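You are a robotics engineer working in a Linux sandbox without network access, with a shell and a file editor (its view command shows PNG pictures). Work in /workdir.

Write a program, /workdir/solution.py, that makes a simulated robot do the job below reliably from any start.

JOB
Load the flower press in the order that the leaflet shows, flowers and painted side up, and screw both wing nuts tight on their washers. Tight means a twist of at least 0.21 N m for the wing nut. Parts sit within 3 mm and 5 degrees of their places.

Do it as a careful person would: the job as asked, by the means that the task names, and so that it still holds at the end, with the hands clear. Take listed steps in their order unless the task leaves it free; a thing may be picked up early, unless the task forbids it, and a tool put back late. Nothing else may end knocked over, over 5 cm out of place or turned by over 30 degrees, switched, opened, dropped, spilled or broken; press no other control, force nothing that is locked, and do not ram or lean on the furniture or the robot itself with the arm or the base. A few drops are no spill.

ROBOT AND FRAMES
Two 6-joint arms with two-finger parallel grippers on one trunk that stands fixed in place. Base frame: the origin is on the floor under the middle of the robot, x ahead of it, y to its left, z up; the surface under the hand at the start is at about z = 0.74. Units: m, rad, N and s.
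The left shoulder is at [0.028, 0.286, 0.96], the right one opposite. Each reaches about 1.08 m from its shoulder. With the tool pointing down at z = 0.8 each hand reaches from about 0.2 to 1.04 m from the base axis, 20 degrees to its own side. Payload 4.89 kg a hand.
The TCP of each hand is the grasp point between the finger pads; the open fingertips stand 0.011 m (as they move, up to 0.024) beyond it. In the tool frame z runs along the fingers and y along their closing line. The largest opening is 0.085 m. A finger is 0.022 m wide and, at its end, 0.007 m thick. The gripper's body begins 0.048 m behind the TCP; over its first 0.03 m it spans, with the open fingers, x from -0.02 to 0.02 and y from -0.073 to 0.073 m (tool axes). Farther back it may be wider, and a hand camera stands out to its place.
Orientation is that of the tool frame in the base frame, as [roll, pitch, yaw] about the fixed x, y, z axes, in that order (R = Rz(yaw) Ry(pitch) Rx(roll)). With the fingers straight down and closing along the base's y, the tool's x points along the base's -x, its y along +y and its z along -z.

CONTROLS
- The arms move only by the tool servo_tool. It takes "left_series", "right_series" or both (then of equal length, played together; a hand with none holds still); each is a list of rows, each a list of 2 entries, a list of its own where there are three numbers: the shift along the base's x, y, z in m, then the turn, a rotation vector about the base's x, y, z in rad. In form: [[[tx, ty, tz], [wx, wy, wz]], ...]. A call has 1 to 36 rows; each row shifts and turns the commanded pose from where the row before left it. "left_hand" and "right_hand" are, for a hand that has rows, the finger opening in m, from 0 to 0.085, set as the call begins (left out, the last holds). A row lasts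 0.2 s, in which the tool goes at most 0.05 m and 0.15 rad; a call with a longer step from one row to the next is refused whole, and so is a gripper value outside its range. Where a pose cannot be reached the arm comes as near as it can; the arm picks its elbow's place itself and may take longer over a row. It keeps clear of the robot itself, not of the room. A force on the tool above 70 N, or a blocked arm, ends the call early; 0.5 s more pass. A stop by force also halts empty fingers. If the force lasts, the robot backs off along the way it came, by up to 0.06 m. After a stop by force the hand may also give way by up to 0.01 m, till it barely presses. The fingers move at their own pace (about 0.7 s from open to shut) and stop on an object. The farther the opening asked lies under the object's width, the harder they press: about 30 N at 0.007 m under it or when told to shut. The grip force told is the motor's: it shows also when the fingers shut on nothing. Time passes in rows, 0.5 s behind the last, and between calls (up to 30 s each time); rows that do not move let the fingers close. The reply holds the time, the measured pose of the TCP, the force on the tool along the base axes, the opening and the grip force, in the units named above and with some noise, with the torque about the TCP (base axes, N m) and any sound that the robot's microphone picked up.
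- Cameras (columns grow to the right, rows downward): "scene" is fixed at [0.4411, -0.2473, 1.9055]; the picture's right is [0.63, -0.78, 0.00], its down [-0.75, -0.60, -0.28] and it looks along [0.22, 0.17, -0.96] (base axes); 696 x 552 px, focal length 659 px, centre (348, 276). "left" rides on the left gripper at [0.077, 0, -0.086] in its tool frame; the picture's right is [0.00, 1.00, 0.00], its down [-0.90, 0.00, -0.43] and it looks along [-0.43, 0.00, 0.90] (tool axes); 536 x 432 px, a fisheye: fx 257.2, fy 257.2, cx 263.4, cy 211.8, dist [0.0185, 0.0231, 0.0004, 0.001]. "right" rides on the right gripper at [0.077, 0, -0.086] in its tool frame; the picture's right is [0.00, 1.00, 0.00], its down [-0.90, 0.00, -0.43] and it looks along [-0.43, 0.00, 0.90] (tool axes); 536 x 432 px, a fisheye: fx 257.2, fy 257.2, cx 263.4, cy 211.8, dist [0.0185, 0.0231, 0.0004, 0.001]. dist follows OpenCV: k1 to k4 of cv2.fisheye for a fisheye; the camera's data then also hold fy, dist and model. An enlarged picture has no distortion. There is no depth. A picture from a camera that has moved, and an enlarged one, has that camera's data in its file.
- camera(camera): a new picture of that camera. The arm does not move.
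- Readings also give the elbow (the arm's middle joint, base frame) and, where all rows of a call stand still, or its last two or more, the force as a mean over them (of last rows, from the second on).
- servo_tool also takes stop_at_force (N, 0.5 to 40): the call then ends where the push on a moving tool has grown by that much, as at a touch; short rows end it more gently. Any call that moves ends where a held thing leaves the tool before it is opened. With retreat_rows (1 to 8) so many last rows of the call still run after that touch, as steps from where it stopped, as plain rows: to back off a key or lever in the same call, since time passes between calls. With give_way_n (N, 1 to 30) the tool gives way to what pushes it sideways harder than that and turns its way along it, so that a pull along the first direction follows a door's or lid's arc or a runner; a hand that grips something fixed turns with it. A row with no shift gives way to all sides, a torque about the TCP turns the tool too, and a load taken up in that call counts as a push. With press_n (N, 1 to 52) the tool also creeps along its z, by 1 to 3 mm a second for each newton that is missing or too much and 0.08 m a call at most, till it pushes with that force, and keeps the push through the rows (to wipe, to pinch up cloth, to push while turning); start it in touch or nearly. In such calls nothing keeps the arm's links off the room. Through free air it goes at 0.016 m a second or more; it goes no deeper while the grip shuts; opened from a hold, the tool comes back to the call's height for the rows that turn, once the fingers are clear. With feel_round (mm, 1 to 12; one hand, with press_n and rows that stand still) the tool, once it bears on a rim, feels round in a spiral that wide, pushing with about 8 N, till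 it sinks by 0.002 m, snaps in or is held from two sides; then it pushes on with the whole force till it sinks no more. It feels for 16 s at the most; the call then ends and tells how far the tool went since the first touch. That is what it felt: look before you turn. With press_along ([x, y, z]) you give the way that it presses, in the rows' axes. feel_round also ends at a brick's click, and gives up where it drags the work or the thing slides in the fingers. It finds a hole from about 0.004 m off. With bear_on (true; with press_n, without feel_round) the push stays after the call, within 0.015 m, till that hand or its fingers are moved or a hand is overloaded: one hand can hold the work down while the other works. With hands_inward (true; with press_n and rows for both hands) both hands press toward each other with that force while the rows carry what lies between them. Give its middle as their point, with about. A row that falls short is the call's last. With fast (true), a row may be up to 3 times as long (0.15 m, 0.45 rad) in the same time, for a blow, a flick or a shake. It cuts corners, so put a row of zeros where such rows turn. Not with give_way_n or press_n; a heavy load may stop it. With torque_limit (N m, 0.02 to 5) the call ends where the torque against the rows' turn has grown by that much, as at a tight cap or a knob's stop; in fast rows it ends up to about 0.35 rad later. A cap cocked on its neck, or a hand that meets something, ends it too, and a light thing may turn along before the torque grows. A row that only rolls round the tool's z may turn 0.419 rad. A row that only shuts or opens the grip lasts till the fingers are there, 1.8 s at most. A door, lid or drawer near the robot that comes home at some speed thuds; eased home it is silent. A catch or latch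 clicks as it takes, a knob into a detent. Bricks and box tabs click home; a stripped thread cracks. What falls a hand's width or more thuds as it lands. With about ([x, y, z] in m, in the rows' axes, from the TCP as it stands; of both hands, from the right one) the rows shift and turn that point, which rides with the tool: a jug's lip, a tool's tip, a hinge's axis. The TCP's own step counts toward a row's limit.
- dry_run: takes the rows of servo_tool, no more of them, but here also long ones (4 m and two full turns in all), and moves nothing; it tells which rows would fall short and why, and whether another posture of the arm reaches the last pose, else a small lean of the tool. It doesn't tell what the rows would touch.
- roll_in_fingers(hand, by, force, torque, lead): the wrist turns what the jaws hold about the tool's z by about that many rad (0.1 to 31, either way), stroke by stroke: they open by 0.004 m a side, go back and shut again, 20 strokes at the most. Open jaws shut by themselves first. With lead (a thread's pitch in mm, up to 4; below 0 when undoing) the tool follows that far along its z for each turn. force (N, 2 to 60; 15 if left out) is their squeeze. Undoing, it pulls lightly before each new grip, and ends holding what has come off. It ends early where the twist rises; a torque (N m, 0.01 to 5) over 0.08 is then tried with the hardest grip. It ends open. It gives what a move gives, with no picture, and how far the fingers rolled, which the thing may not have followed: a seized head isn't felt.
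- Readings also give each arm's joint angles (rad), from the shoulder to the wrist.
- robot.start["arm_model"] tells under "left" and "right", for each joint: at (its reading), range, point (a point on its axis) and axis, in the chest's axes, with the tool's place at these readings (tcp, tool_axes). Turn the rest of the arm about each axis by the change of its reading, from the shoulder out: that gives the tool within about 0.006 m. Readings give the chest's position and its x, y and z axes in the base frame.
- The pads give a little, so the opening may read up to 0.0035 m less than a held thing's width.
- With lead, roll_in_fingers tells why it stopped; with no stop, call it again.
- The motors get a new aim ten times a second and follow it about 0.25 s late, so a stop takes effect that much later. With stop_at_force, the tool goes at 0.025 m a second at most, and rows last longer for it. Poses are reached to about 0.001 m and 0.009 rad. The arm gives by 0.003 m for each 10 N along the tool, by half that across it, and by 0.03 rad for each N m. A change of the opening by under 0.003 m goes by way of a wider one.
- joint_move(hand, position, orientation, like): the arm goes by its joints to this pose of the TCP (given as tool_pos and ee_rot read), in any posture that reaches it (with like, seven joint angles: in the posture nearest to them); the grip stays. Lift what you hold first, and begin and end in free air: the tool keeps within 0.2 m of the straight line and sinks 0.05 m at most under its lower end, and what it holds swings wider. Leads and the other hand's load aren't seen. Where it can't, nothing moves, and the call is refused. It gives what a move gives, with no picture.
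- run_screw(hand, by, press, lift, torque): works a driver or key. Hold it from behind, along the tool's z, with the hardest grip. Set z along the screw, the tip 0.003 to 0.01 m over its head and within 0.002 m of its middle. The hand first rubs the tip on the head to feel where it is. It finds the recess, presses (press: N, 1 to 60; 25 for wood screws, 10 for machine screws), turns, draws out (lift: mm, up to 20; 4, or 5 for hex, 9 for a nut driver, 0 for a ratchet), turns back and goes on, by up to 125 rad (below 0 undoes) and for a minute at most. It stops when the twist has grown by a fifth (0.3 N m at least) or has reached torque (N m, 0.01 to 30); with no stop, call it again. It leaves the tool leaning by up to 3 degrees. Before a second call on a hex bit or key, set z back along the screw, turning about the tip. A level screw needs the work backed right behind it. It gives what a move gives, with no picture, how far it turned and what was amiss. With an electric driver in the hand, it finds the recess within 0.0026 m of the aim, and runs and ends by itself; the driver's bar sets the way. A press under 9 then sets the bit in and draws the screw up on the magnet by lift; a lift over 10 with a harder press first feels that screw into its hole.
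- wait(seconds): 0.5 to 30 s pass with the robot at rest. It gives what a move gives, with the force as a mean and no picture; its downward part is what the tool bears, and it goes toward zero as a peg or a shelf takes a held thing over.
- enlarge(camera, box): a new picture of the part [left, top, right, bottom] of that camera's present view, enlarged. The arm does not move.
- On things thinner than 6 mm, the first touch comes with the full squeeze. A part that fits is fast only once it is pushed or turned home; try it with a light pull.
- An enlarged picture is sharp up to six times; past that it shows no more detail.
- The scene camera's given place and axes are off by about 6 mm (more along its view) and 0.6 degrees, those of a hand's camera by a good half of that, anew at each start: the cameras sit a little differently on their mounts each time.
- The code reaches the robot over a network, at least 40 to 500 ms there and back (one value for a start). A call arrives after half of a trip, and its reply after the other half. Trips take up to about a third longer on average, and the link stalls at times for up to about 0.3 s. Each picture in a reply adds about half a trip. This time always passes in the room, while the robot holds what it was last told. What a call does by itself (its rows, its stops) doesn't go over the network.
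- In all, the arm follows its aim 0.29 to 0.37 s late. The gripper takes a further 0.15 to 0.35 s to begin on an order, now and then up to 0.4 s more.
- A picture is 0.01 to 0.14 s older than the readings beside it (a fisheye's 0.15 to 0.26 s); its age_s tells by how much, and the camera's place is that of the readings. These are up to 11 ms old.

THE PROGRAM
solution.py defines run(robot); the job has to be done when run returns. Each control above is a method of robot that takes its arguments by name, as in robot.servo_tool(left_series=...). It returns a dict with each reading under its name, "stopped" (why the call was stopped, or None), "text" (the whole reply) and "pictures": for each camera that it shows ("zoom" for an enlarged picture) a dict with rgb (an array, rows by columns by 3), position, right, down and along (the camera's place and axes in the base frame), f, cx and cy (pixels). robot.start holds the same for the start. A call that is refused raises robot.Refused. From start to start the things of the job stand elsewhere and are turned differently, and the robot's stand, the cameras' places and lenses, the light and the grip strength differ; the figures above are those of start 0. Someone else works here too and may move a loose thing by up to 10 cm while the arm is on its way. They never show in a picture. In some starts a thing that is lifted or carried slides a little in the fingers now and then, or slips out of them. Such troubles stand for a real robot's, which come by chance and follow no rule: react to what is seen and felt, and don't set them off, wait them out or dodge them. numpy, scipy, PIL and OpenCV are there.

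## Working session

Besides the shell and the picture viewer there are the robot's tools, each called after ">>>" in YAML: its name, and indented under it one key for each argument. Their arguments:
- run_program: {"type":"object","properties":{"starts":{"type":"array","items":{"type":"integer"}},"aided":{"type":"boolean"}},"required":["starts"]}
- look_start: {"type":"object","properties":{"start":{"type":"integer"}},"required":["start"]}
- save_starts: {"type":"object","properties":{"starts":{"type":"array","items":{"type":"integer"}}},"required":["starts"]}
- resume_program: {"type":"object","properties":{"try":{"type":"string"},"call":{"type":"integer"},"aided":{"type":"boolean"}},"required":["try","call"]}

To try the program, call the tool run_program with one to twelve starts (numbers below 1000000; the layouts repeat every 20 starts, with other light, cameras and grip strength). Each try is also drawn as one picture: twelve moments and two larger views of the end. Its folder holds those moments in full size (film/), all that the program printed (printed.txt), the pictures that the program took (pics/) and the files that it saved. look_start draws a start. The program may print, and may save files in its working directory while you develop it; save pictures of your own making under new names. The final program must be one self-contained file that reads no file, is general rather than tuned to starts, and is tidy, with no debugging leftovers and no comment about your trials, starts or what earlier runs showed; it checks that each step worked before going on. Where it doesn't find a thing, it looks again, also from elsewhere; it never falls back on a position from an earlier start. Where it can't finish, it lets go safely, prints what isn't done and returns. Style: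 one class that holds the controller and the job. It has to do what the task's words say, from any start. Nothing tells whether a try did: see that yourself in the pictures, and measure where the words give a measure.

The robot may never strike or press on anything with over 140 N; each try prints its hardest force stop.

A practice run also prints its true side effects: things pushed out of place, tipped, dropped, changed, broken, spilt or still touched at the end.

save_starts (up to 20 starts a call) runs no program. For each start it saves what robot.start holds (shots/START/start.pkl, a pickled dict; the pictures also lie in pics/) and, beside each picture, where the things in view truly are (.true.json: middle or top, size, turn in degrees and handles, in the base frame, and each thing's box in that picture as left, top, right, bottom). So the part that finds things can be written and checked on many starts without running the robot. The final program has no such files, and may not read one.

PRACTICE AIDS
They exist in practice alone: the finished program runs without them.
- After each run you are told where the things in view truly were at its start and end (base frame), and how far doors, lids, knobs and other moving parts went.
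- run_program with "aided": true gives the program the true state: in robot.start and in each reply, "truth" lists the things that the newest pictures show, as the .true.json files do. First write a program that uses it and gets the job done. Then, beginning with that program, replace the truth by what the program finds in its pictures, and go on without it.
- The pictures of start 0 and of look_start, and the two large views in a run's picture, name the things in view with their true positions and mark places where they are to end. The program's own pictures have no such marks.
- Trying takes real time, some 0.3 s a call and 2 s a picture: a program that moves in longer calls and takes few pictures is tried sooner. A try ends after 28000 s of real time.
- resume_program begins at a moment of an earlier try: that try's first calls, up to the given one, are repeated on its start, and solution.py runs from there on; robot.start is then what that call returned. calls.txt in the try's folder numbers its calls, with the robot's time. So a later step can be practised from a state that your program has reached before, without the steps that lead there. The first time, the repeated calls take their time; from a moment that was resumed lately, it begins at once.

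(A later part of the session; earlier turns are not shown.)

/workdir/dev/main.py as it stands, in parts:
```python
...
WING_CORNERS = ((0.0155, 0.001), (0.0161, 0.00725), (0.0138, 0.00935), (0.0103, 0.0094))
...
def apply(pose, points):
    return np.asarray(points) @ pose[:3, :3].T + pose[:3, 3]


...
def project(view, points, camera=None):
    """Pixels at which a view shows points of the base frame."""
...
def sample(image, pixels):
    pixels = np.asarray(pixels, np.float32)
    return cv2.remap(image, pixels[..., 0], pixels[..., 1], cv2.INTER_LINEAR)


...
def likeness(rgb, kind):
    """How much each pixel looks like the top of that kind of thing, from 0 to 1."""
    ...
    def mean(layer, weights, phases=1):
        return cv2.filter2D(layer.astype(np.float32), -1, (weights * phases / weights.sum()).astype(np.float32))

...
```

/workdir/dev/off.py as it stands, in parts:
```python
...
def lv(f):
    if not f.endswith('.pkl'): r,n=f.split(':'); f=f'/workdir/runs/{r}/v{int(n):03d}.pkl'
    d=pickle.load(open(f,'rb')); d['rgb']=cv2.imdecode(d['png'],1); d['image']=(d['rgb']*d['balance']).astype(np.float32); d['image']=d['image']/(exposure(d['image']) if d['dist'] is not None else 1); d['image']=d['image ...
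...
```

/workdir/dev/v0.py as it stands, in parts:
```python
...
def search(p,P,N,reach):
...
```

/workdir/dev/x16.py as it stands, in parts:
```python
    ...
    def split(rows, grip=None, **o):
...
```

View /workdir/pics/m.png

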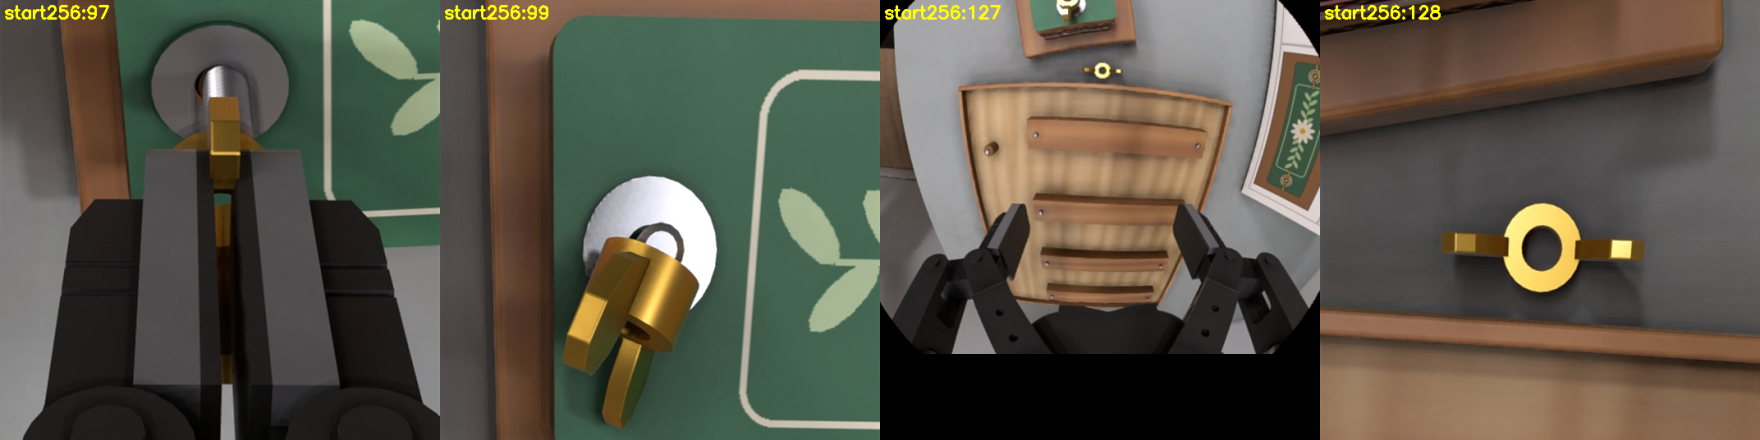

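```bash
cd /workdir/dev; cat > t53.py <<'E'
from off import *
import re
def brass_slide(view, before):
    sinks = np.arange(-0.004, 0.0101, 0.0001)
    x, z = WING_CORNERS[0]
    pts = apply(before, [(-x, y, z - s) for s in sinks for y in (-0.0007, 0, 0.0007)])
    b = likeness(sample(view["image"], project(view, pts)[None]), "wing nut").reshape(-1, 3).mean(1)
    c = np.cumsum(b - 0.5)
    return sinks[c.argmax()], b
R=[]
for f in sorted(glob.glob('/workdir/runs/0[23]*/log.txt')):
    if int(f.split('/')[-2][:3])<27: continue
    L=open(f).read().split('\n'); nut=False
    for i,l in enumerate(L):
        if 'STEP' in l: nut='nut' in l
        if nut and '] held' in l:
            n=int(re.search(r' v(\d+)',l).group(1)); r=f.split('/')[-2]+f':{n}'; v=lv(r)
            if v['held'] is None: continue
            before=v['tool']@v['held']; z=float(l.split('[')[2].split(']')[0].split()[2])-v['held'][2,3]*1000
            s,b=brass_slide(v,before)
            sh=[m.split('short')[1].split()[0] for m in L[i+1:i+9] if ': short' in m]
            R.append((r,z,float(l.split()[-1]),s*1000,b[:10].mean(),b[-10:].mean(),sh))
pickle.dump(R,open('/tmp/held.pkl','wb'))
a=np.array([r[1:6] for r in R]); print(len(R),'median',np.median(a,0),'sd of colour slide',np.percentile(a[:,2],[2,10,50,90,98]))
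for r in R:
    if abs(r[1])>1.2 or abs(r[3])>1.2 or r[4]<0.8: print(r[0],*np.round(r[1:6],2),r[6])
E
python3 t53.py; cd ..; python3 - <<'E'
import re,glob,collections
c=collections.defaultdict(list)
for f in sorted(glob.glob('runs/03[168]*/log.txt')):
    for st in open(f).read().split('STEP ')[1:]:
        if st.startswith('layer'):
            m=re.search(r'lean ([\d.]+)',st); c[m.group(1)].append(st.count('in: short'))
for k,v in c.items(): print('lean',k,collections.Counter(v))
E
```

```text
146 median [0.4486 0.58   0.2    1.     0.    ] sd of colour slide [-2.04 -0.9   0.2   1.05  2.16]
027_start201:192 -0.56 0.64 -1.4 0.96 0.0 ['0.0081', '0.0005']
027_start211:126 2.0 0.72 1.7 0.9 0.01 ['0.0007']
030_start128:131 0.0 0.0 1.5 1.0 0.0 ['0.0011']
030_start133:175 0.76 0.81 -4.0 0.4 0.0 ['0.0061', '-0.0006']
030_start137:183 0.2 1.0 -0.2 0.67 0.0 ['0.0002']
031_start213:98 0.43 0.5 0.1 0.67 0.0 ['0.0074', '0.0073', '-0.0003']
031_start213:114 -1.05 0.75 -1.3 1.0 0.0 ['0.0007']
031_start216:114 1.43 0.58 1.2 1.0 0.02 ['0.0057', '-0.0012']
031_start217:90 1.29 0.83 1.0 1.0 0.0 ['-0.0007']
031_start217:101 -0.73 0.5 -1.2 0.68 0.0 ['0.0006']
031_start218:99 -0.0 0.0 -0.1 0.67 0.0 ['0.0005']
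031_start218:111 5.91 0.35 -0.0 1.0 0.0 ['-0.0']
031_start219:109 1.24 0.5 0.9 1.0 0.04 ['0.0069', '0.0067', '-0.001']
031_start228:88 -1.62 0.58 3.2 1.0 0.01 ['0.004', '0.0039', '0.0035']
034_start140:129 0.0 0.0 -4.0 0.0 0.01 ['-0.0']
034_start142:106 1.43 0.69 1.2 1.0 0.0 ['0.0013']
034_start143:101 0.52 0.75 0.3 0.79 0.0 ['-0.0005']
034_start144:189 0.96 0.33 0.4 0.67 0.0 ['0.0005']
034_start149:185 3.4 0.83 3.0 0.78 0.0 ['0.0062', '-0.0007']
034_start151:120 1.65 0.5 1.2 1.0 0.0 ['0.0005']
034_start154:177 0.0 0.0 1.4 1.0 0.0 ['0.0011']
034_start154:197 1.31 0.83 1.0 0.67 0.0 ['-0.0005']
036_start240:116 5.81 0.4 -0.5 1.0 0.04 ['0.0081', '0.0019']
036_start242:100 1.25 0.75 1.0 1.0 0.0 ['-0.0002']
036_start243:105 4.68 0.39 -0.9 0.67 0.0 ['0.0068', '0.0002']
036_start244:111 -0.5 0.61 -1.2 1.0 0.01 ['0.0014']
036_start245:93 4.87 0.48 -0.5 0.78 0.0 ['0.003', '-0.0026']
036_start246:94 5.72 0.22 -0.2 1.0 0.0 ['0.0004']
036_start248:100 1.31 0.67 0.5 1.0 0.0 ['-0.0005']
036_start250:96 1.31 0.5 1.0 1.0 0.0 ['-0.0008']
036_start251:105 0.0 0.0 -2.4 1.0 0.0 ['0.0081', '0.0065', '0.0007']
037_start172:174 1.85 1.0 1.4 1.0 0.0 ['-0.0006']
037_start175:137 -0.13 0.44 -0.5 0.68 0.0 ['0.0001']
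037_start179:192 2.59 0.5 2.7 1.0 0.03 ['0.0076', '0.0023']
037_start179:212 -0.0 0.0 -2.0 1.0 0.0 ['0.0065', '0.0']
038_start253:95 1.41 0.83 1.1 1.0 0.0 ['0.0061', '-0.0006']
038_start253:111 0.41 0.56 0.2 0.67 0.0 ['0.0007']
038_start256:97 5.7 0.53 -1.3 1.0 0.0 ['0.0021']
038_start256:211 -0.5 0.72 -1.3 0.67 0.0 ['0.008', '0.0011']
038_start259:102 0.0 0.0 1.3 1.0 0.0 ['0.0071', '0.0023']
038_start259:113 6.15 0.2 0.7 1.0 0.0 ['0.0068', '0.0001']
038_start260:93 0.17 0.94 -0.3 0.69 0.0 ['0.0002']
038_start261:93 2.17 0.75 2.1 1.0 0.0 ['0.0012']
038_start262:108 1.31 0.83 1.1 1.0 0.0 ['0.0003']
lean 0.0 Counter({1: 213, 2: 36, 3: 3})
lean 0.11 Counter({1: 29, 2: 6, 3: 1})
```

```bash
cd /workdir/dev && wc -l main.py && sed -n 1,330p main.py
```

```text
1437 main.py
"""Load the flower press in the leaflet's order and screw both wing nuts tight."""
import time
from collections import namedtuple
from contextlib import suppress
from itertools import islice, product

import cv2
import numpy as np
from scipy.spatial.transform import Rotation

# Steps 2 to 9 of the leaflet, from the bottom up; washers and wing nuts follow.
LAYERS = ("spacer", "flower blotter", "pink blotter", "spacer",
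          "flower blotter", "pink blotter", "spacer", "top board")

# The kit's measures (m). A thing's pose is that of its top face, a nut's that of its hub's top.
TABLE_Z = 0.74
BASE_SIZE = (0.190, 0.090)
BASE_Z = TABLE_Z + 0.016
BASE_BEVEL = 0.0006
BOLT_X = 0.070
BOLT_LENGTH = 0.0445
BOLT_TIP_RADIUS = 0.002
SHEET_SIZE = (0.168, 0.054)
SHEET_HOLE_RADIUS = 0.00375
WASHER_RADIUS = 0.00895
HUB_RADIUS = 0.00646
BORE_RADIUS = 0.00336
NUT_SIZE = (0.031, 0.003)
WING_WIDTH = 0.0028
FALLEN_ROLL = 2.06
WING_CORNERS = ((0.0155, 0.001), (0.0161, 0.00725), (0.0138, 0.00935), (0.0103, 0.0094))
THICKNESS = {"spacer": 0.004, "flower blotter": 0.002, "pink blotter": 0.002, "top board": 0.009,
             "washer": 0.0016, "wing nut": 0.008}
TRAY_REST_Z = TABLE_Z + 0.0215
LOOSE_Z = TABLE_Z + 0.013

# The mix of colours that drops from wood to table, and the score from which a washer or a nut shows clearly.
WOOD_EDGE = np.array([1.0, 0.0, -1.0])
CLEAR = 0.7

# Screwing: the twist aimed at (N m), the push that keeps the base from turning along (N), the headings
# between which the wrist strokes, and the openings at which the fingers drive the wings and pass round them.
TWIST = 0.36
HOLD_DOWN = 22
STROKE_START, STROKE_END = 1.75, -1.65
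SLOT, ROUND_WINGS = 0.0045, 0.044

# The robot: its level reach from an arm's first axis, the farthest x searched, a height that clears all things.
SIDE = {"left": 1, "right": -1}
REACH = 0.895
FARTHEST = 0.86
TRAVEL_Z = 0.845
ARM_GIVE = 0.0003
FINGER_WIDTH = 0.022
STILL = [[0.0, 0.0, 0.0], [0.0, 0.0, 0.0]]
FINGERS_DOWN = np.diag([-1.0, 1, -1, 1])

# Fitting: the spread that pins a part of a pose, and the turns at which rectangles are sought.
FIXED = 1e-6
ALL_YAWS = np.radians(np.arange(-90, 90, 3))

Edges = namedtuple("Edges", "points part pixels across found")

# Raised where a step did not go as it should and has to be started afresh.
Setback = RuntimeError


# ---------------------------------------------------------------- geometry

def frame(position=(0, 0, 0), yaw=0.0):
    return nudge(np.r_[position, 0, 0, yaw])


def nudge(step):
    """The pose given by a shift and a rotation vector."""
    pose = np.eye(4)
    pose[:3, :3] = cv2.Rodrigues(np.array(step[3:6], float))[0]
    pose[:3, 3] = step[:3]
    return pose


def tipping(roll=0.0, pitch=0.0):
    return nudge((0, 0, 0, roll, pitch, 0))


def tool_frame(position, yaw=0.0):
    """Fingers down, closing across the heading yaw, the camera behind them."""
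    return frame(position, yaw) @ FINGERS_DOWN


def eye_over(point, tool_z, yaw=0.0):
    """The tool pose at that height that puts the camera straight over a point."""
    return tool_frame((point[0] + 0.077 * np.cos(yaw), point[1] + 0.077 * np.sin(yaw), tool_z), yaw)


def step_between(start, end):
    """Shift and rotation vector, in base axes, that lead from one pose to another."""
    turn = Rotation.from_matrix(end[:3, :3] @ start[:3, :3].T).as_rotvec()
    return np.r_[end[:3, 3] - start[:3, 3], turn]


def shifted(pose, shift):
    return frame(shift) @ pose


def at_height(pose, z):
    return shifted(pose, (0, 0, z - pose[2, 3]))


def apply(pose, points):
    return np.asarray(points) @ pose[:3, :3].T + pose[:3, 3]


def inverse(pose):
    return np.linalg.inv(pose)


def distance(one, other):
    return np.linalg.norm(one[:3, 3] - other[:3, 3])


def same_place(pose, known):
    return known is not None and distance(pose, known) + BOLT_X * abs(step_between(known, pose)[5]) < 0.0025


def yaw_of(pose):
    return np.arctan2(pose[1, 0], pose[0, 0])


def heading_of(tool):
    return yaw_of(-tool)


def tilt_of(pose):
    return np.arccos(min(1.0, abs(pose[2, 2])))


def facing(pose, yaw):
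    """A symmetric thing's pose, turned half round if it then points nearer to yaw."""
    return pose if np.cos(yaw_of(pose) - yaw) >= 0 else pose @ frame(yaw=np.pi)


def fingertip(opening):
    """How far the fingertips stand beyond the TCP."""
    return np.interp(opening, [0.018, 0.032, 0.054, 0.068, 0.085], [0.0243, 0.0232, 0.0201, 0.0166, 0.011])


def on_corners(pitch, opening):
    """The tool, tipped about its closing line, with the lower corners of its fingertips round the origin."""
    return tipping(pitch=pitch) @ tool_frame((-np.sign(pitch) * FINGER_WIDTH / 2, 0, fingertip(opening) - 0.0015))


def rows_through(poses, pace):
    """Rows that lead from pose to pose in straight lines, by at most pace (m) each."""
    rows = []
    for start, end in zip(poses, poses[1:]):
        step = step_between(start, end)
        count = int(np.ceil(max(1, np.linalg.norm(step[:3]) / pace, np.linalg.norm(step[3:]) / 0.14)))
        rows += [(step / count).reshape(2, 3).tolist()] * count
    return rows


def rising_row(rise):
    return [[[0.0, 0.0, float(rise)], [0.0, 0.0, 0.0]]]


def rolling_rows(angle, pace):
    count = int(np.ceil(max(1, abs(angle) / pace)))
    return [[[0.0, 0.0, 0.0], [0.0, 0.0, float(angle / count)]]] * count


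# ---------------------------------------------------------------- pictures

def project(view, points, camera=None):
    """Pixels at which a view shows points of the base frame."""
    camera = view["camera"] if camera is None else camera
    x, y, z = np.moveaxis((np.asarray(points) - camera[:3, 3]) @ camera[:3, :3], -1, 0)
    if view["dist"] is None:
        scale = 1 / np.maximum(z, 1e-6)
    else:
        radius = np.hypot(x, y)
        angle = np.arctan2(radius, z)
        scale = angle * np.polyval(np.r_[view["dist"][::-1], 1], angle ** 2) / np.maximum(radius, 1e-12)
    return np.stack([x * scale, y * scale], -1) * view["focal"] + view["centre"]


def sample(image, pixels):
    pixels = np.asarray(pixels, np.float32)
    return cv2.remap(image, pixels[..., 0], pixels[..., 1], cv2.INTER_LINEAR)


def covered(view, pose, size=SHEET_SIZE):
    """The view with one more rectangle that hides what lies behind it."""
    return dict(view, covers=view["covers"] + [(pose, size)])


def in_sight(view, points, margin=3):
    """Which points lie in the picture, behind neither the gripper nor a cover."""
    pixels = project(view, points)
    height, width = view["image"].shape[:2]
    clear = np.all((pixels > margin) & (pixels < np.array([width, height]) - 1 - margin), -1)
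    if view["dist"] is not None:
        clear &= np.linalg.norm(pixels - view["centre"], axis=-1) < 0.535 * width
    to_tool = inverse(view["tool"])
    eye = apply(to_tool, view["camera"][:3, 3])
    ray = apply(to_tool, points) - eye
    spare = 0.55 / view["focal"][0]
    for x in (0.011 + spare, 0.0, -0.011 - spare):
        share = (x - eye[0]) / np.minimum(ray[..., 0], -1e-9)
        y, z = np.abs(eye[1] + share * ray[..., 1]), eye[2] + share * ray[..., 2]
        finger = (z < fingertip(view["opening"]) + spare) & (y > view["opening"] / 2 - spare) & (y < 0.08)
        clear &= ~((share < 1) & (finger | (z < -0.052)))
    for pose, size in view["covers"]:
        eye = apply(inverse(pose), view["camera"][:3, 3])
        ray = apply(inverse(pose), points) - eye
        hit = eye[:2] - ray[..., :2] * (eye[2] / np.minimum(ray[..., 2:], -1e-9))
        clear &= np.any(np.abs(hit) > np.array(size) / 2 + 0.0008, -1)
    return clear


def tones(rgb):
    """Lightness, redness and yellowness of each pixel; the grey table has none of the last two."""
    logs = np.log(rgb + 6)
    return logs.mean(-1), logs[..., 0] - logs[..., 1], logs[..., 1] - logs[..., 2]


def grey_gains(rgb):
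    """The gains that make a picture's table a mid grey: the commonest hue, cooler ones preferred to wood."""
    height, width = rgb.shape[:2]
    part = rgb[:height * 3 // 5, width // 5:-width // 5].astype(np.float32)
    light, red, yellow = tones(part)
    bright = light > 4.3
    hues = np.linspace(-0.3, 0.3, 61)
    counts = np.histogram2d(red[bright], yellow[bright], [np.r_[hues - 0.005, 0.305]] * 2)[0]
    counts = cv2.GaussianBlur(counts, (0, 0), 1.5) * np.exp(-(hues[:, None] + hues) / 0.2)
    row, column = np.unravel_index(counts.argmax(), counts.shape)
    grey = bright & (np.hypot(red - hues[row], yellow - hues[column]) < 0.06)
    return (145 / np.median(part[grey], axis=0)).astype(np.float32)


def exposure(rgb):
    """How much brighter than usual the grey in a picture is."""
    light, red, yellow = tones(rgb[::3, ::3])
    grey = (np.abs(red) < 0.1) & (np.abs(yellow) < 0.1) & (light > 4.4)
    return np.exp(np.median(light[grey])) / 156 if grey.mean() > 0.1 else 1.0


def likeness(rgb, kind):
    """How much each pixel looks like the top of that kind of thing, from 0 to 1."""
    light, red, yellow = tones(rgb)
    if kind == "spacer":
        return np.exp(-(red - 0.31) ** 2 / (2 * 0.07 ** 2) - (yellow - 0.36) ** 2 / (2 * 0.13 ** 2))
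    if kind == "pink blotter":
        return np.clip((red - 0.08) / 0.08, 0, 1) * np.clip((0.05 - yellow) / 0.08, 0, 1) * (yellow > -0.35)
    if kind == "base":
        return np.clip((red - 0.1) / 0.1, 0, 1) * np.clip((yellow - 0.08) / 0.1, 0, 1)
    if kind == "top board":
        return np.clip(-7.4 * red - 0.4, 0, 1) * (yellow > 0.05)
    if kind == "wing nut":
        return np.clip((yellow - 0.6 * np.abs(red)) / 0.5, 0, 1) * (red > -0.05) * (light > 3.3)
    grey = np.exp(-(red ** 2 + yellow ** 2) / (2 * 0.1 ** 2))
    if kind == "flower blotter":
        petal = ((yellow < -0.25) | (yellow > 0.8)) & (light > 4)
        return np.maximum(grey * np.clip((light - 4.9) / 0.35, 0, 1), petal)
    return grey


def plan_view(view, near, reach, pixel):
    """A level square round near, as if seen from straight above: its places, their colours and which of them show."""
    half = round(reach / pixel)
    steps = np.arange(-half, half + 1) * pixel
    places = np.stack(np.broadcast_arrays(steps[None, :], steps[:, None], 0.0), -1) + near
    rgb = sample(view["image"], project(view, places))
    return places, rgb, in_sight(view, places) & (rgb.max(-1) > 30)


def peaks(scores, yaws, places, radius, size, least):
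    """The poses and scores of a plan view's best places within a radius, each clear of those before it."""
    middle = places[len(places) // 2, len(places) // 2]
    scores[(np.linalg.norm(places - middle, axis=-1) > radius) | (places[..., 0] > FARTHEST)] = 0
    while scores.max() > least:
        _, peak, _, (column, row) = cv2.minMaxLoc(scores)
        pose = frame(places[row, column], yaws[row, column])
        yield pose, peak
        scores[np.all(np.abs(apply(inverse(pose), places)[..., :2]) < np.add(size, 0.01) * 0.7, -1)] = 0


def find_rings(view, kind, near, radius, pixel, least):
    """Washers or nuts round near, by their round rim and bore and by their colour, the clearest first."""
    def mean(layer, weights, phases=1):
        return cv2.filter2D(layer.astype(np.float32), -1, (weights * phases / weights.sum()).astype(np.float32))

    rim, faint, telling = (WASHER_RADIUS, 0.03, 0.3) if kind == "washer" else (HUB_RADIUS, 0.08, 1.0)
    places, rgb, seen = plan_view(view, near, radius + 0.02, pixel)
    logs = np.log(rgb + 20)
    slopes = (cv2.Sobel(logs, -1, 1, 0) + 1j * cv2.Sobel(logs, -1, 0, 1)) / (8000 * pixel)
    lines = seen * (slopes ** 2).sum(-1) / ((np.abs(slopes) ** 2).sum(-1) + faint ** 2)
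    steps = np.arange(-round(0.02 / pixel), round(0.02 / pixel) + 1) * pixel
    out, angle = np.hypot(steps[None, :], steps[:, None]), np.arctan2(steps[:, None], steps[None, :])
    colour = telling * np.where(seen, likeness(rgb, kind), 1)
    scores = mean(colour, out < rim) - mean(colour, (out > rim + 0.003) & (out < 0.02))
    for share, edge, blur in ((0.65, rim, 0.0012), (0.35, BORE_RADIUS, 0.0008)):
        ring = np.exp(-0.5 * ((out - edge) / blur) ** 2)
        scores += share * (mean(lines.real, ring, np.cos(2 * angle)) + mean(lines.imag, ring, np.sin(2 * angle)))
    return peaks(scores * (mean(seen, out < rim + 0.003) > 0.8), 0 * scores, places, radius, (0.018, 0.018), least)


def find_rectangles(view, kind, size, near, radius, yaws, pixel, least):
    """Level rectangles round near that stand out in their kind's colour, the clearest first.

    Of the base only the margin counts that the stack leaves free, and it has the table round it.
    """
    def box_sum(layers, size):
        box = tuple(2 * round(side / pixel / 2 - 0.5) + 1 for side in size)
        return cv2.boxFilter(layers, -1, box, normalize=False), np.prod(box)

    places, rgb, seen = plan_view(view, near, radius + 0.6 * size[0] + 0.01, pixel)
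    half = len(places) // 2
    inside = likeness(rgb, kind)
    around = 1 - likeness(rgb, "table") if kind == "base" else inside
    layers = np.dstack([inside * seen, seen, around * seen]).astype(np.float32)
    best, best_yaw = np.zeros(seen.shape, np.float32), np.zeros(seen.shape)
    for yaw in yaws:
        turn = cv2.getRotationMatrix2D((half, half), np.degrees(yaw), 1)
        turned = cv2.warpAffine(layers, turn, seen.shape)
        inner, inner_area = box_sum(turned, size)
        ring, ring_area = box_sum(turned, np.add(size, 0.016))
        ring, ring_area = ring - inner, ring_area - inner_area
        if kind == "base":
            stack, stack_area = box_sum(turned, SHEET_SIZE)
```

```bash
cd /workdir/dev && sed -n 330,800p main.py
```

```text
            stack, stack_area = box_sum(turned, SHEET_SIZE)
            inner, inner_area = inner - stack, inner_area - stack_area
        contrast = (inner[..., 0] / np.maximum(inner[..., 1], 0.8 * inner_area)
                    - ring[..., 2] / np.maximum(ring[..., 1], 1)) * (ring[..., 1] > 0.5 * ring_area)
        contrast = cv2.warpAffine(contrast.astype(np.float32), turn, seen.shape,
                                  flags=cv2.INTER_LINEAR | cv2.WARP_INVERSE_MAP)
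        best_yaw[contrast > best] = yaw
        best = np.maximum(best, contrast)
    return peaks(best, best_yaw, places, radius, size, least)


# ---------------------------------------------------------------- outlines
# An outline is a list of parts for a given eye; a part holds points with their
# outward and lengthwise directions.

def rectangle_sides(size, z=0.0):
    sides = []
    for sign in (-1, 1):
        sides.append([(x, sign * size[1] / 2, z, 0, sign, 0, 1, 0, 0)
                      for x in np.linspace(-1, 1, 41) * (size[0] / 2 - 0.006)])
        sides.append([(sign * size[0] / 2, y, z, sign, 0, 0, 0, 1, 0)
                      for y in np.linspace(-1, 1, 21) * (size[1] / 2 - 0.006)])
    return [np.reshape(side, (-1, 3, 3)) for side in sides]


def circle(radius, count, centre=(0, 0, 0), hole=False):
    angle = (np.arange(count) + 0.5) * 2 * np.pi / count
    out = np.c_[np.cos(angle), np.sin(angle), 0 * angle]
    return np.stack([centre + radius * out, -out if hole else out, np.cross([0, 0, 1], out)], 1)


def faces(part, eye):
    """Where the wall under an edge is turned to the eye."""
    return np.sum((eye - part[:, 0]) * part[:, 1], -1) > 0


def base_outline(eye):
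    return [side[~faces(side, eye)] for side in rectangle_sides(np.array(BASE_SIZE) - BASE_BEVEL, -BASE_BEVEL)]


def sheet_outline(kind):
    """Sides and holes. A blotter's wall has the colour of its top, so there the lower edge shows."""
    def outline(eye):
        parts = rectangle_sides(SHEET_SIZE) + [circle(SHEET_HOLE_RADIUS, 16, (x, 0, 0), hole=True)
                                               for x in (-BOLT_X, BOLT_X)]
        for part in parts:
            part[faces(part, eye), 0, 2] = -THICKNESS[kind] * ("blotter" in kind)
        return parts
    return outline


def bolt_outline(eye):
    return np.split(circle(BOLT_TIP_RADIUS, 32), 4)


def washer_outline(eye):
    parts = []
    for top in (circle(WASHER_RADIUS, 64), circle(BORE_RADIUS, 32, hole=True)):
        top[faces(top, eye), 0, 2] = -THICKNESS["washer"]
        parts += [top[top[:, 0, 0] < 0], top[top[:, 0, 0] > 0]]
    return parts


def nut_outline(eye):
    """From above: the hub's rim to both sides of the wings, the bore and the wings' flanks."""
    rim = circle(HUB_RADIUS, 48)
    flanks = [(end * x, side * WING_WIDTH / 2, 0.007, 0, side, 0, 1, 0, 0)
              for end, side, x in product((-1, 1), (-1, 1), np.linspace(0.009, 0.0145, 5))]
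    return [rim[rim[:, 0, 1] > 0.0025], rim[rim[:, 0, 1] < -0.0025],
            circle(BORE_RADIUS, 24, hole=True), np.reshape(flanks, (-1, 3, 3))]


def held_nut_outline(eye):
    """What shows between shut fingers: the corners of both wings and the hub's foot."""
    def corners(end, chosen):
        return np.reshape([(end * x, y, z, end, 0, 0, 0, 1, 0)
                           for x, z in chosen for y in (-0.0005, 0, 0.0005)], (-1, 3, 3))
    foot = circle(HUB_RADIUS, 64, (0, 0, -THICKNESS["wing nut"]))
    return [corners(-1, WING_CORNERS[:3]), corners(1, WING_CORNERS[2:]),
            foot[(foot[:, 0, 0] < -0.003) & (np.abs(foot[:, 0, 1]) > 0.0022)]]


# ---------------------------------------------------------------- edge fitting

def find_edges(view, outline, pose, reach, falling=None):
    """Look across an outline for the picture's edges, reach pixels to either side.

    With falling, only edges count where that mix of colours drops outward.
    Returns None if too little of the outline is in sight.
    """
    parts = outline(apply(inverse(pose), view["camera"][:3, 3]))
    edge, part = np.concatenate(parts), np.repeat(np.arange(len(parts)), [len(part) for part in parts])
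    shown = in_sight(view, apply(pose, edge[:, 0]), reach + 3)
    edge, part = edge[shown], part[shown]
    if len(edge) < 12:
        return None
    pixels = project(view, apply(pose, edge[:, 0]))
    outward, along = (project(view, apply(pose, edge[:, 0] + 1e-4 * edge[:, k])) - pixels for k in (1, 2))
    along /= np.linalg.norm(along, axis=1, keepdims=True)
    across = along[:, ::-1] * [1, -1]
    across *= np.where(np.sum(across * outward, 1, keepdims=True) < 0, -1, 1)
    steps = np.arange(-reach - 1.5, reach + 1.6, 0.5)
    lines = pixels[:, None] + across[:, None] * steps[:, None]
    profile = sum(sample(view["smooth"], lines + k * along[:, None]) for k in (-1.2, 0, 1.2)) / 3
    slope, steps = profile[:, 4:] - profile[:, :-4], steps[3:-3]
    strength = np.linalg.norm(slope, axis=2) if falling is None else np.maximum(-slope @ falling, 0)
    before, here, after = strength[:, :-2], strength[:, 1:-1], strength[:, 2:]
    merit = np.sqrt(here) * (here >= before) * (here > after) * np.exp(-0.5 * (steps / reach) ** 2)
    pick = np.arange(len(edge)), np.argmax(merit, 1)
    bend = np.minimum(before[pick] - 2 * here[pick] + after[pick], -1e-6)
    offset = steps[pick[1]] + 0.25 * (before[pick] - after[pick]) / bend
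    return Edges(edge[:, 0], part, pixels + across * offset[:, None], across, (merit[pick] > 0) & (here[pick] > 6))


def edge_misses(view, edges, pose, camera=None):
    """How many pixels the outline at a pose lies beside each edge that was found."""
    beside = project(view, apply(pose, edges.points), camera) - edges.pixels
    return np.sum(beside * edges.across, 1)[edges.found]


def robust_solve(misses, spread, scale, start=0.0):
    """The step that makes misses small, outliers aside, each part kept to about its spread."""
    spread = np.asarray(spread, float)
    step = start / spread
    for _ in range(5):
        miss = misses(step * spread)
        slopes = np.stack([(misses((step + 1e-3 * unit) * spread) - miss) / 1e-3
                           for unit in np.eye(len(step))], 1)
        weighted = slopes.T / (scale ** 2 + miss ** 2)
        step -= np.linalg.solve(weighted @ slopes + np.eye(len(step)), weighted @ miss + step)
    return step * spread


def fit_outline(view, outline, start, spread, reaches, falling=None, parts=3):
    """Move a pose till its outline lies on the picture's edges.

    Returns the pose and its support: the mean share that lies on edges, over the parts in sight,
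    of which there should be at least so many.
    """
    pose, step = start, np.zeros(6)
    for reach in reaches:
        edges = find_edges(view, outline, pose, reach, falling)
        if edges is None or edges.found.sum() < 12:
            return start, 0.0
        step = robust_solve(lambda step: edge_misses(view, edges, start @ nudge(step)), spread, reach / 5, step)
        pose = start @ nudge(step)
    on_edge = np.abs(edge_misses(view, edges, pose)) < (0.7 if view["dist"] is not None else 1.2)
    counts = np.bincount(edges.part)
    shares = np.bincount(edges.part[edges.found], on_edge, len(counts))[counts >= 6] / counts[counts >= 6]
    return pose, shares.sum() / max(len(shares), parts)


def best_fit(view, outline, starts, spread, reaches, parts=3):
    """The best supported of the fits from several starts; a later one has to be clearly better."""
    best = (starts[0], 0.0)
    for start in starts:
        fit = fit_outline(view, outline, start, spread, reaches, parts=parts)
        if fit[1] > best[1] + 0.06:
            best = fit
        if best[1] > 0.82:
            break
    return best


def face_colours(view, kind, sheet):
    """How much each of six patches along both sides of a sheet's face has the colour of its kind."""
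    face = apply(sheet, [(x, side * y, 0)
                         for side, x, y in product((-1, 1), np.linspace(-0.072, 0.072, 30), (0.017, 0.022))])
    return likeness(sample(view["image"], project(view, face)[None]), kind).reshape(6, -1).mean(1)


def tipped(view, pose):
    """Poses of a sheet that look much like this level one: lower or higher, and aslant."""
    ray = pose[:3, 3] - view["camera"][:3, 3]
    slants = product((0, -0.3, 0.3, -0.65, 0.65), (0, -0.12, 0.12, -0.28, 0.28), (0, -0.008, -0.018, 0.012, 0.025))
    return [shifted(pose, ray * rise / ray[2]) @ tipping(roll, pitch) for roll, pitch, rise in slants]


def fit_sheet(view, kind, rough):
    """A sheet's pose and support, from a level guess. One that lies aslant or partly hidden takes a wider search."""
    outline, spread = sheet_outline(kind), [0.004, 0.004, 0.008, 0.06, 0.05, 0.04]
    starts = [pose for y in (0, -0.011, 0.011) for pose in tipped(view, rough @ frame((0, y, 0)))]
    sheet, support = best_fit(view, outline, starts, spread, (7, 5, 3, 2), 5)
    if support < 0.82:
        starts = [sheet] + tipped(view, frame(sheet[:3, 3], yaw_of(sheet)))
        return best_fit(view, outline, starts, spread, (4, 3, 2), 5)
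    return sheet, support


def fallen_nut(view, rough):
    """The pose of a nut that lies on its side, from how its brass is spread; None if there is no such patch."""
    places, rgb, _ = plan_view(view, rough[:3, 3], 0.03, 0.0005)
    mask = cv2.morphologyEx((likeness(rgb, "wing nut") > 0.6).astype(np.uint8), cv2.MORPH_CLOSE, np.ones((5, 5)))
    count, patches, stats, _ = cv2.connectedComponentsWithStats(mask)
    if count < 2:
        return None
    brass = places[patches == 1 + stats[1:, cv2.CC_STAT_AREA].argmax()]
    wings = np.linalg.svd(brass - brass.mean(0), full_matrices=False)[2][0]
    pose = frame(brass.mean(0), np.arctan2(wings[1], wings[0]))
    x, y, _ = apply(inverse(pose), brass).T
    foot = y[np.abs(x) < 0.006].mean()
    if not (0.027 < np.ptp(x) < 0.037 and 600 < len(brass) < 1800 and abs(foot) > 0.001):
        return None
    return pose @ frame(yaw=np.pi * (foot < 0)) @ tipping(FALLEN_ROLL)


def slid(pose, shifts, sinks, pitches):
    """Poses that a held thing may have slid to, the nearest first."""
    slides = sorted(product(shifts, sinks, pitches), key=lambda s: abs(s[0]) + abs(s[1]) + 0.03 * abs(s[2]))
    return [pose @ nudge((x, 0, -z, 0, pitch, 0)) for x, z, pitch in slides]


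class FlowerPress:
    """The controller and the job. One hand works at a time while the other waits aside."""

    def __init__(self, robot):
        self.robot = robot
        self.state = robot.start
        self.hand = "left"
        self.mount = {hand: np.eye(4) for hand in SIDE}
        self.balance = {hand: grey_gains(robot.start["pictures"][hand]["rgb"]) for hand in SIDE}
        self.base = None                # pose of the base's top face
        self.layers = []                # the sheets laid so far
        self.stack = 0.0                # their height
        self.held = None                # pose of the held thing in the tool frame
        self.source = None              # the tool's pose when it gripped that thing
        self.trail = np.empty((0, 2))   # the way along which a part was lost
        self.attempts = 0               # how often the present step has been started afresh
        self.spoilt = []                # tool poses of its grips that did not hold
        self.missed = None              # pose of the thing that the last grip missed
        self.right_edge = 0.0           # how far right and how far ahead the sheets lay
        self.far_edge = 0.0

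    def note(self, *words):
        pass

    # ------------------------------------------------------------ moving

    def reading(self, name):
        return self.state[f"{self.hand}_{name}"]

    def tool(self):
        pose = frame(self.reading("tool_pos"))
        pose[:3, :3] = Rotation.from_euler("xyz", self.reading("ee_rot")).as_matrix()
        return pose

    def from_shoulder(self, pose, hand):
        """The level way from an arm's first axis to a pose."""
        axis = np.add(self.robot.start["arm_model"][hand]["point"][0], self.robot.start["chest position"])
        return pose[:2, 3] - axis[:2]

    def stretch(self, pose, hand):
        return np.linalg.norm(self.from_shoulder(pose, hand))

    def wall_lean(self, pose):
        """The lean that keeps the forearm off the wall, where the tool is farther right than the sheets lay."""
        return tipping(-np.clip(5 * (self.right_edge - pose[1, 3]), 0, 0.45))

    def servo(self, rows, grip=None, **options):
        """Play rows; returns why they were stopped, or None."""
        if grip is not None:
            options[self.hand + "_hand"] = float(grip)
        for first in range(0, len(rows), 36):
            self.state = self.robot.servo_tool(**{self.hand + "_series": rows[first:first + 36]}, **options)
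            if self.state["stopped"]:
                self.note("stopped:", self.state["stopped"][:90], self.reading("tool_pos"))
                break
        if self.held is not None and "left the tool" in (self.state["stopped"] or ""):
            self.lose_hold()
        return self.state["stopped"]

    def move(self, *poses, pace=0.04, grip=None):
        """Go through free air in straight lines."""
        stopped = self.servo(rows_through([self.tool(), *poses], pace) + [STILL], grip)
        if stopped or distance(self.tool(), poses[-1]) > 0.012:
            raise Setback(stopped or "a pose is out of reach")

    def travel(self, pose, grip=None):
        """Go to a pose by way of a height at which nothing stands in the way."""
        if self.tool()[2, 3] < TRAVEL_Z - 0.008:
            self.move(at_height(self.tool(), TRAVEL_Z), pace=0.025)
        here, high = self.tool(), at_height(pose, max(TRAVEL_Z, pose[2, 3]))
        route = [high, pose] if pose[2, 3] < TRAVEL_Z else [pose]
        if abs(heading_of(here) - heading_of(pose)) > 2.5:
            route.insert(0, tool_frame((here[:3, 3] + high[:3, 3]) / 2, (heading_of(here) + heading_of(pose)) / 2))
        self.move(*route, grip=grip)

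    def carry(self, place):
        """Lift the held thing, gently at first, and take it to a place, with the fingertips above the bolts."""
        thing, goal = self.tool() @ self.held, place @ inverse(self.held)
        clear = BASE_Z + BOLT_LENGTH + fingertip(self.reading("width")) + 0.005 + 0.04 * tilt_of(goal)
        place = shifted(place, (0, 0, max(0, clear - goal[2, 3])))
        free = at_height(thing, np.clip(place[2, 3], thing[2, 3], thing[2, 3] + 0.012))
        high = at_height(thing, max(thing[2, 3], place[2, 3] + 0.06 * tilt_of(thing)))
        half = frame((high[:3, 3] + place[:3, 3]) / 2, (yaw_of(high) + yaw_of(place)) / 2)
        route = [pose @ inverse(self.held) for pose in (thing, free, high, half, place)]
        if self.servo(rows_through(route[:2], 0.006) + rows_through(route[1:], 0.04) + [STILL]):
            raise Setback(self.state["stopped"])

    def advance(self, pose, pace, force):
        """Go straight to a pose or to a touch; returns how far above the pose the tool stays."""
        self.servo(rows_through([self.tool(), pose], pace), stop_at_force=force)
        return self.tool()[2, 3] - pose[2, 3]

    def lower(self, z, pace, force):
        return self.advance(at_height(self.tool(), z), pace, force)

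    def settle(self, pose, within, lever=0.0):
        """Correct the aim till the measured tool stands at the pose; lever is the held thing's half length."""
        for attempt in range(8):
            miss = step_between(self.tool(), pose)
            off = np.linalg.norm(miss[:2]) + lever * abs(miss[5])
            arrived = off < within * (1 + attempt / 6) and abs(miss[2]) < 0.0015
            if arrived or np.linalg.norm(self.reading("wrist_force")) > 4:
                break
            share = 1.0 if np.linalg.norm(miss[:3]) > 0.003 else 0.8
            if self.servo(rows_through([np.eye(4), nudge(share * miss)], 0.02)):
                raise Setback(self.state["stopped"])
        self.note("settled", attempt, np.round(miss * 1000, 1))

    def reach_down(self, pose, clear, opening):
        """Feel down to a pose, taking aim at the shift clear from it; returns how far above it the tool stays."""
        above = shifted(pose, clear)
        self.travel(at_height(above, max(TRAVEL_Z, above[2, 3])), opening)
        if self.advance(above, 0.005, 4) < 0.003 or not self.state["stopped"]:
            self.settle(above, 0.0008, 0.04)
            self.advance(pose, 0.003, 3)
        return self.tool()[2, 3] - pose[2, 3]

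    def load(self):
        """The weight that hangs on the tool, as a mean at rest."""
        self.servo([STILL] * 4)
        return -self.reading("wrist_force")[2]

    def grip(self, opening):
        self.servo([STILL], opening)

    def park(self):
        self.travel(tool_frame((0.46, SIDE[self.hand] * 0.44, 1.0)))

    def use(self, hand):
        if hand != self.hand:
            self.park()
            self.hand = hand

    # ------------------------------------------------------------ looking

    def as_view(self, picture):
        given = np.eye(4)
        given[:3] = np.c_[picture["right"], picture["down"], picture["along"], picture["position"]]
        image = picture["rgb"].astype(np.float32) * self.balance[self.hand]
        fisheye = picture.get("model") == "fisheye"
        if fisheye:
            image /= exposure(image)
        return {"image": image, "smooth": cv2.GaussianBlur(image, (0, 0), 0.7),
                "given": given, "camera": given @ self.mount[self.hand],
                "focal": np.array([picture["f"], picture.get("fy", picture["f"])]),
                "centre": np.array([picture["cx"], picture["cy"]]) - 0.5,
                "dist": np.array(picture["dist"]) if fisheye else None,
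                "tool": self.tool(), "opening": self.reading("width"), "covers": []}

    def look(self):
        time.sleep(0.2)
        self.state = {**self.state, **self.robot.camera(camera=self.hand)}
        return self.as_view(self.state["pictures"][self.hand])

    def look_from(self, pose):
        """A view from a pose, or from as near to it as the arm reaches; an empty hand opens wide."""
        way = self.from_shoulder(pose, self.hand)
        beyond = max(0, np.linalg.norm(way) - REACH + 0.3 * (pose[2, 3] - TRAVEL_Z))
        self.travel(shifted(pose, np.r_[-beyond * way / np.linalg.norm(way), 0]), 0.085 if self.held is None else None)
        return self.look()

    def look_closely(self, view, point, half=45):
        """An enlarged picture of a point that the view shows."""
        height, width = view["image"].shape[:2]
        x, y = np.clip(project(view, point), half, [width - half, height - half]).astype(int).tolist()
        reply = self.robot.enlarge(camera=self.hand, box=[x - half, y - half, x + half, y + half])
        return self.as_view(reply["pictures"]["zoom"])

    # ------------------------------------------------------------ the base

    def top(self, above=0.0):
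        """The pose of the stack's top face, or of a place above it."""
        return self.base @ frame((0, 0, self.stack + above))

    def bolt(self, end):
        return self.base @ frame((end * BOLT_X, 0, BOLT_LENGTH))

    def fit_base(self, view, pose, sides, sink=FIXED, reaches=(10, 6, 3, 2), known=None):
        """The base's pose near a guess, or None unless so many of its sides show there.

        Less will do for finding it at a known pose: a fallen sheet may hide a side.
        """
        if any(len(side) == 0 for side in base_outline(apply(inverse(pose), view["camera"][:3, 3]))):
            sides = min(sides, 2)
        view = covered(view, pose @ frame((0, 0, self.stack)))
        pose, support = fit_outline(view, base_outline, pose, [0.004, 0.004, sink, FIXED, FIXED, 0.04],
                                    reaches, WOOD_EDGE, sides)
        self.note("base", np.round(pose[:3, 3], 4), round(yaw_of(pose), 4), "support", round(support, 2), sides)
        return pose if support > (0.45 if same_place(pose, known) else 0.7) else None

    def base_guesses(self, view, near, radius, yaws, least):
        """Rough poses of the base: by the layer that tops it, then by its own wood."""
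        tops = [(kind, SHEET_SIZE, BASE_Z + self.stack) for kind in self.layers[-1:]]
        for kind, size, z in tops + [("base", BASE_SIZE, BASE_Z)]:
            found = find_rectangles(view, kind, size, np.r_[near, z], radius, yaws, 0.002, least)
            yield from (at_height(pose, BASE_Z) for pose, _ in islice(found, 2))

    def spot_base(self, view, rough, sides):
        """The base's pose within a few centimetres of a rough one, or None."""
        yaws = yaw_of(rough) + np.radians(np.arange(-16, 17, 2))
        for pose in self.base_guesses(view, rough[:2, 3], 0.03, yaws, 0.3):
            pose = self.fit_base(view, pose, sides, 0.005, known=self.base)
            if pose is not None:
                return pose
        return None

    def look_over(self, base, x):
        """A view from straight above a point of the base's middle line, the base across the picture."""
        heading = yaw_of(facing(base @ frame(yaw=np.pi / 2), 0.6 * SIDE[self.hand]))
        return self.look_from(eye_over(apply(base, (x, 0, 0)), TRAVEL_Z + 0.005, heading))

    def search_base(self):
        """Look over the table for the base and make sure of both its ends from close by."""
        spots = [(0.63, 0.0), (0.47, 0.0), (0.72, 0.0), (0.62, 0.14), (0.62, -0.14), (0.45, 0.14), (0.45, -0.14)]
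        if self.base is not None:
            spots.sort(key=lambda spot: np.linalg.norm(self.base[:2, 3] - spot))
        for spot in spots:
            view = self.look_from(eye_over(spot, 1.0))
            for pose in self.base_guesses(view, spot, 0.28, ALL_YAWS, 0.45):
                self.note("base guess", np.round(pose[:2, 3], 3))
                if self.base is not None and distance(pose, self.base) > 0.14:
                    continue
                pose = facing(pose, 0.0 if self.base is None else yaw_of(self.base))
                pose = self.spot_base(self.look_over(pose, -BOLT_X), pose, 3)
                if pose is not None and self.fit_base(self.look_over(pose, BOLT_X), pose, 3, 0.005) is not None:
                    self.base = at_height(pose, BASE_Z)
                    return
        raise Setback("the press base is not in sight")

    def calibrate(self, hand):
        """Find how a hand's camera sits on its mount, from views of the base from several sides."""
        self.use(hand)
        self.search_base()
        sightings = []
        for yaw, back, tool_z in ((1.45, 0.03, 0.85), (0.7, 0.05, 0.94), (0.0, 0.05, 0.87),
                                  (-0.7, 0.0, 0.93), (-1.45, 0.02, 0.85)):
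            view = self.look_from(eye_over(self.base[:3, 3], tool_z, yaw * SIDE[hand]) @ frame((back, 0, 0)))
            pose = self.spot_base(view, self.base, 2)
            if pose is None:
                raise Setback("the press base has moved")
            sightings.append((view, find_edges(view, base_outline, pose, 2, WOOD_EDGE)))

        def misses(step):
            base = self.base @ frame(step[6:9], step[9])
            return np.concatenate([edge_misses(view, edges, base, view["given"] @ nudge(step))
                                   for view, edges in sightings])

        spread = [0.005] * 3 + [0.007] * 3 + [0.01, 0.01, 0.00005, 0.05]
        step = np.zeros(len(spread))
        for scale in (10, 2, 0.5, 0.3):
            step = robust_solve(misses, spread, scale, step)
        self.note("calibration", self.hand, np.round(step * 1000, 2), "median miss", np.median(np.abs(misses(step))), np.mean(np.abs(misses(step)) < 0.6))
        if np.mean(np.abs(misses(step)) < 0.6) < 0.85:
            raise Setback("the views of the press base do not agree")
        self.mount[hand] = nudge(step)
        self.base = self.base @ frame((step[6], step[7], 0), step[9])

    def inspect(self, x):
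        """Measure the base from above a point of it, searching for it if it has moved; returns the view."""
```

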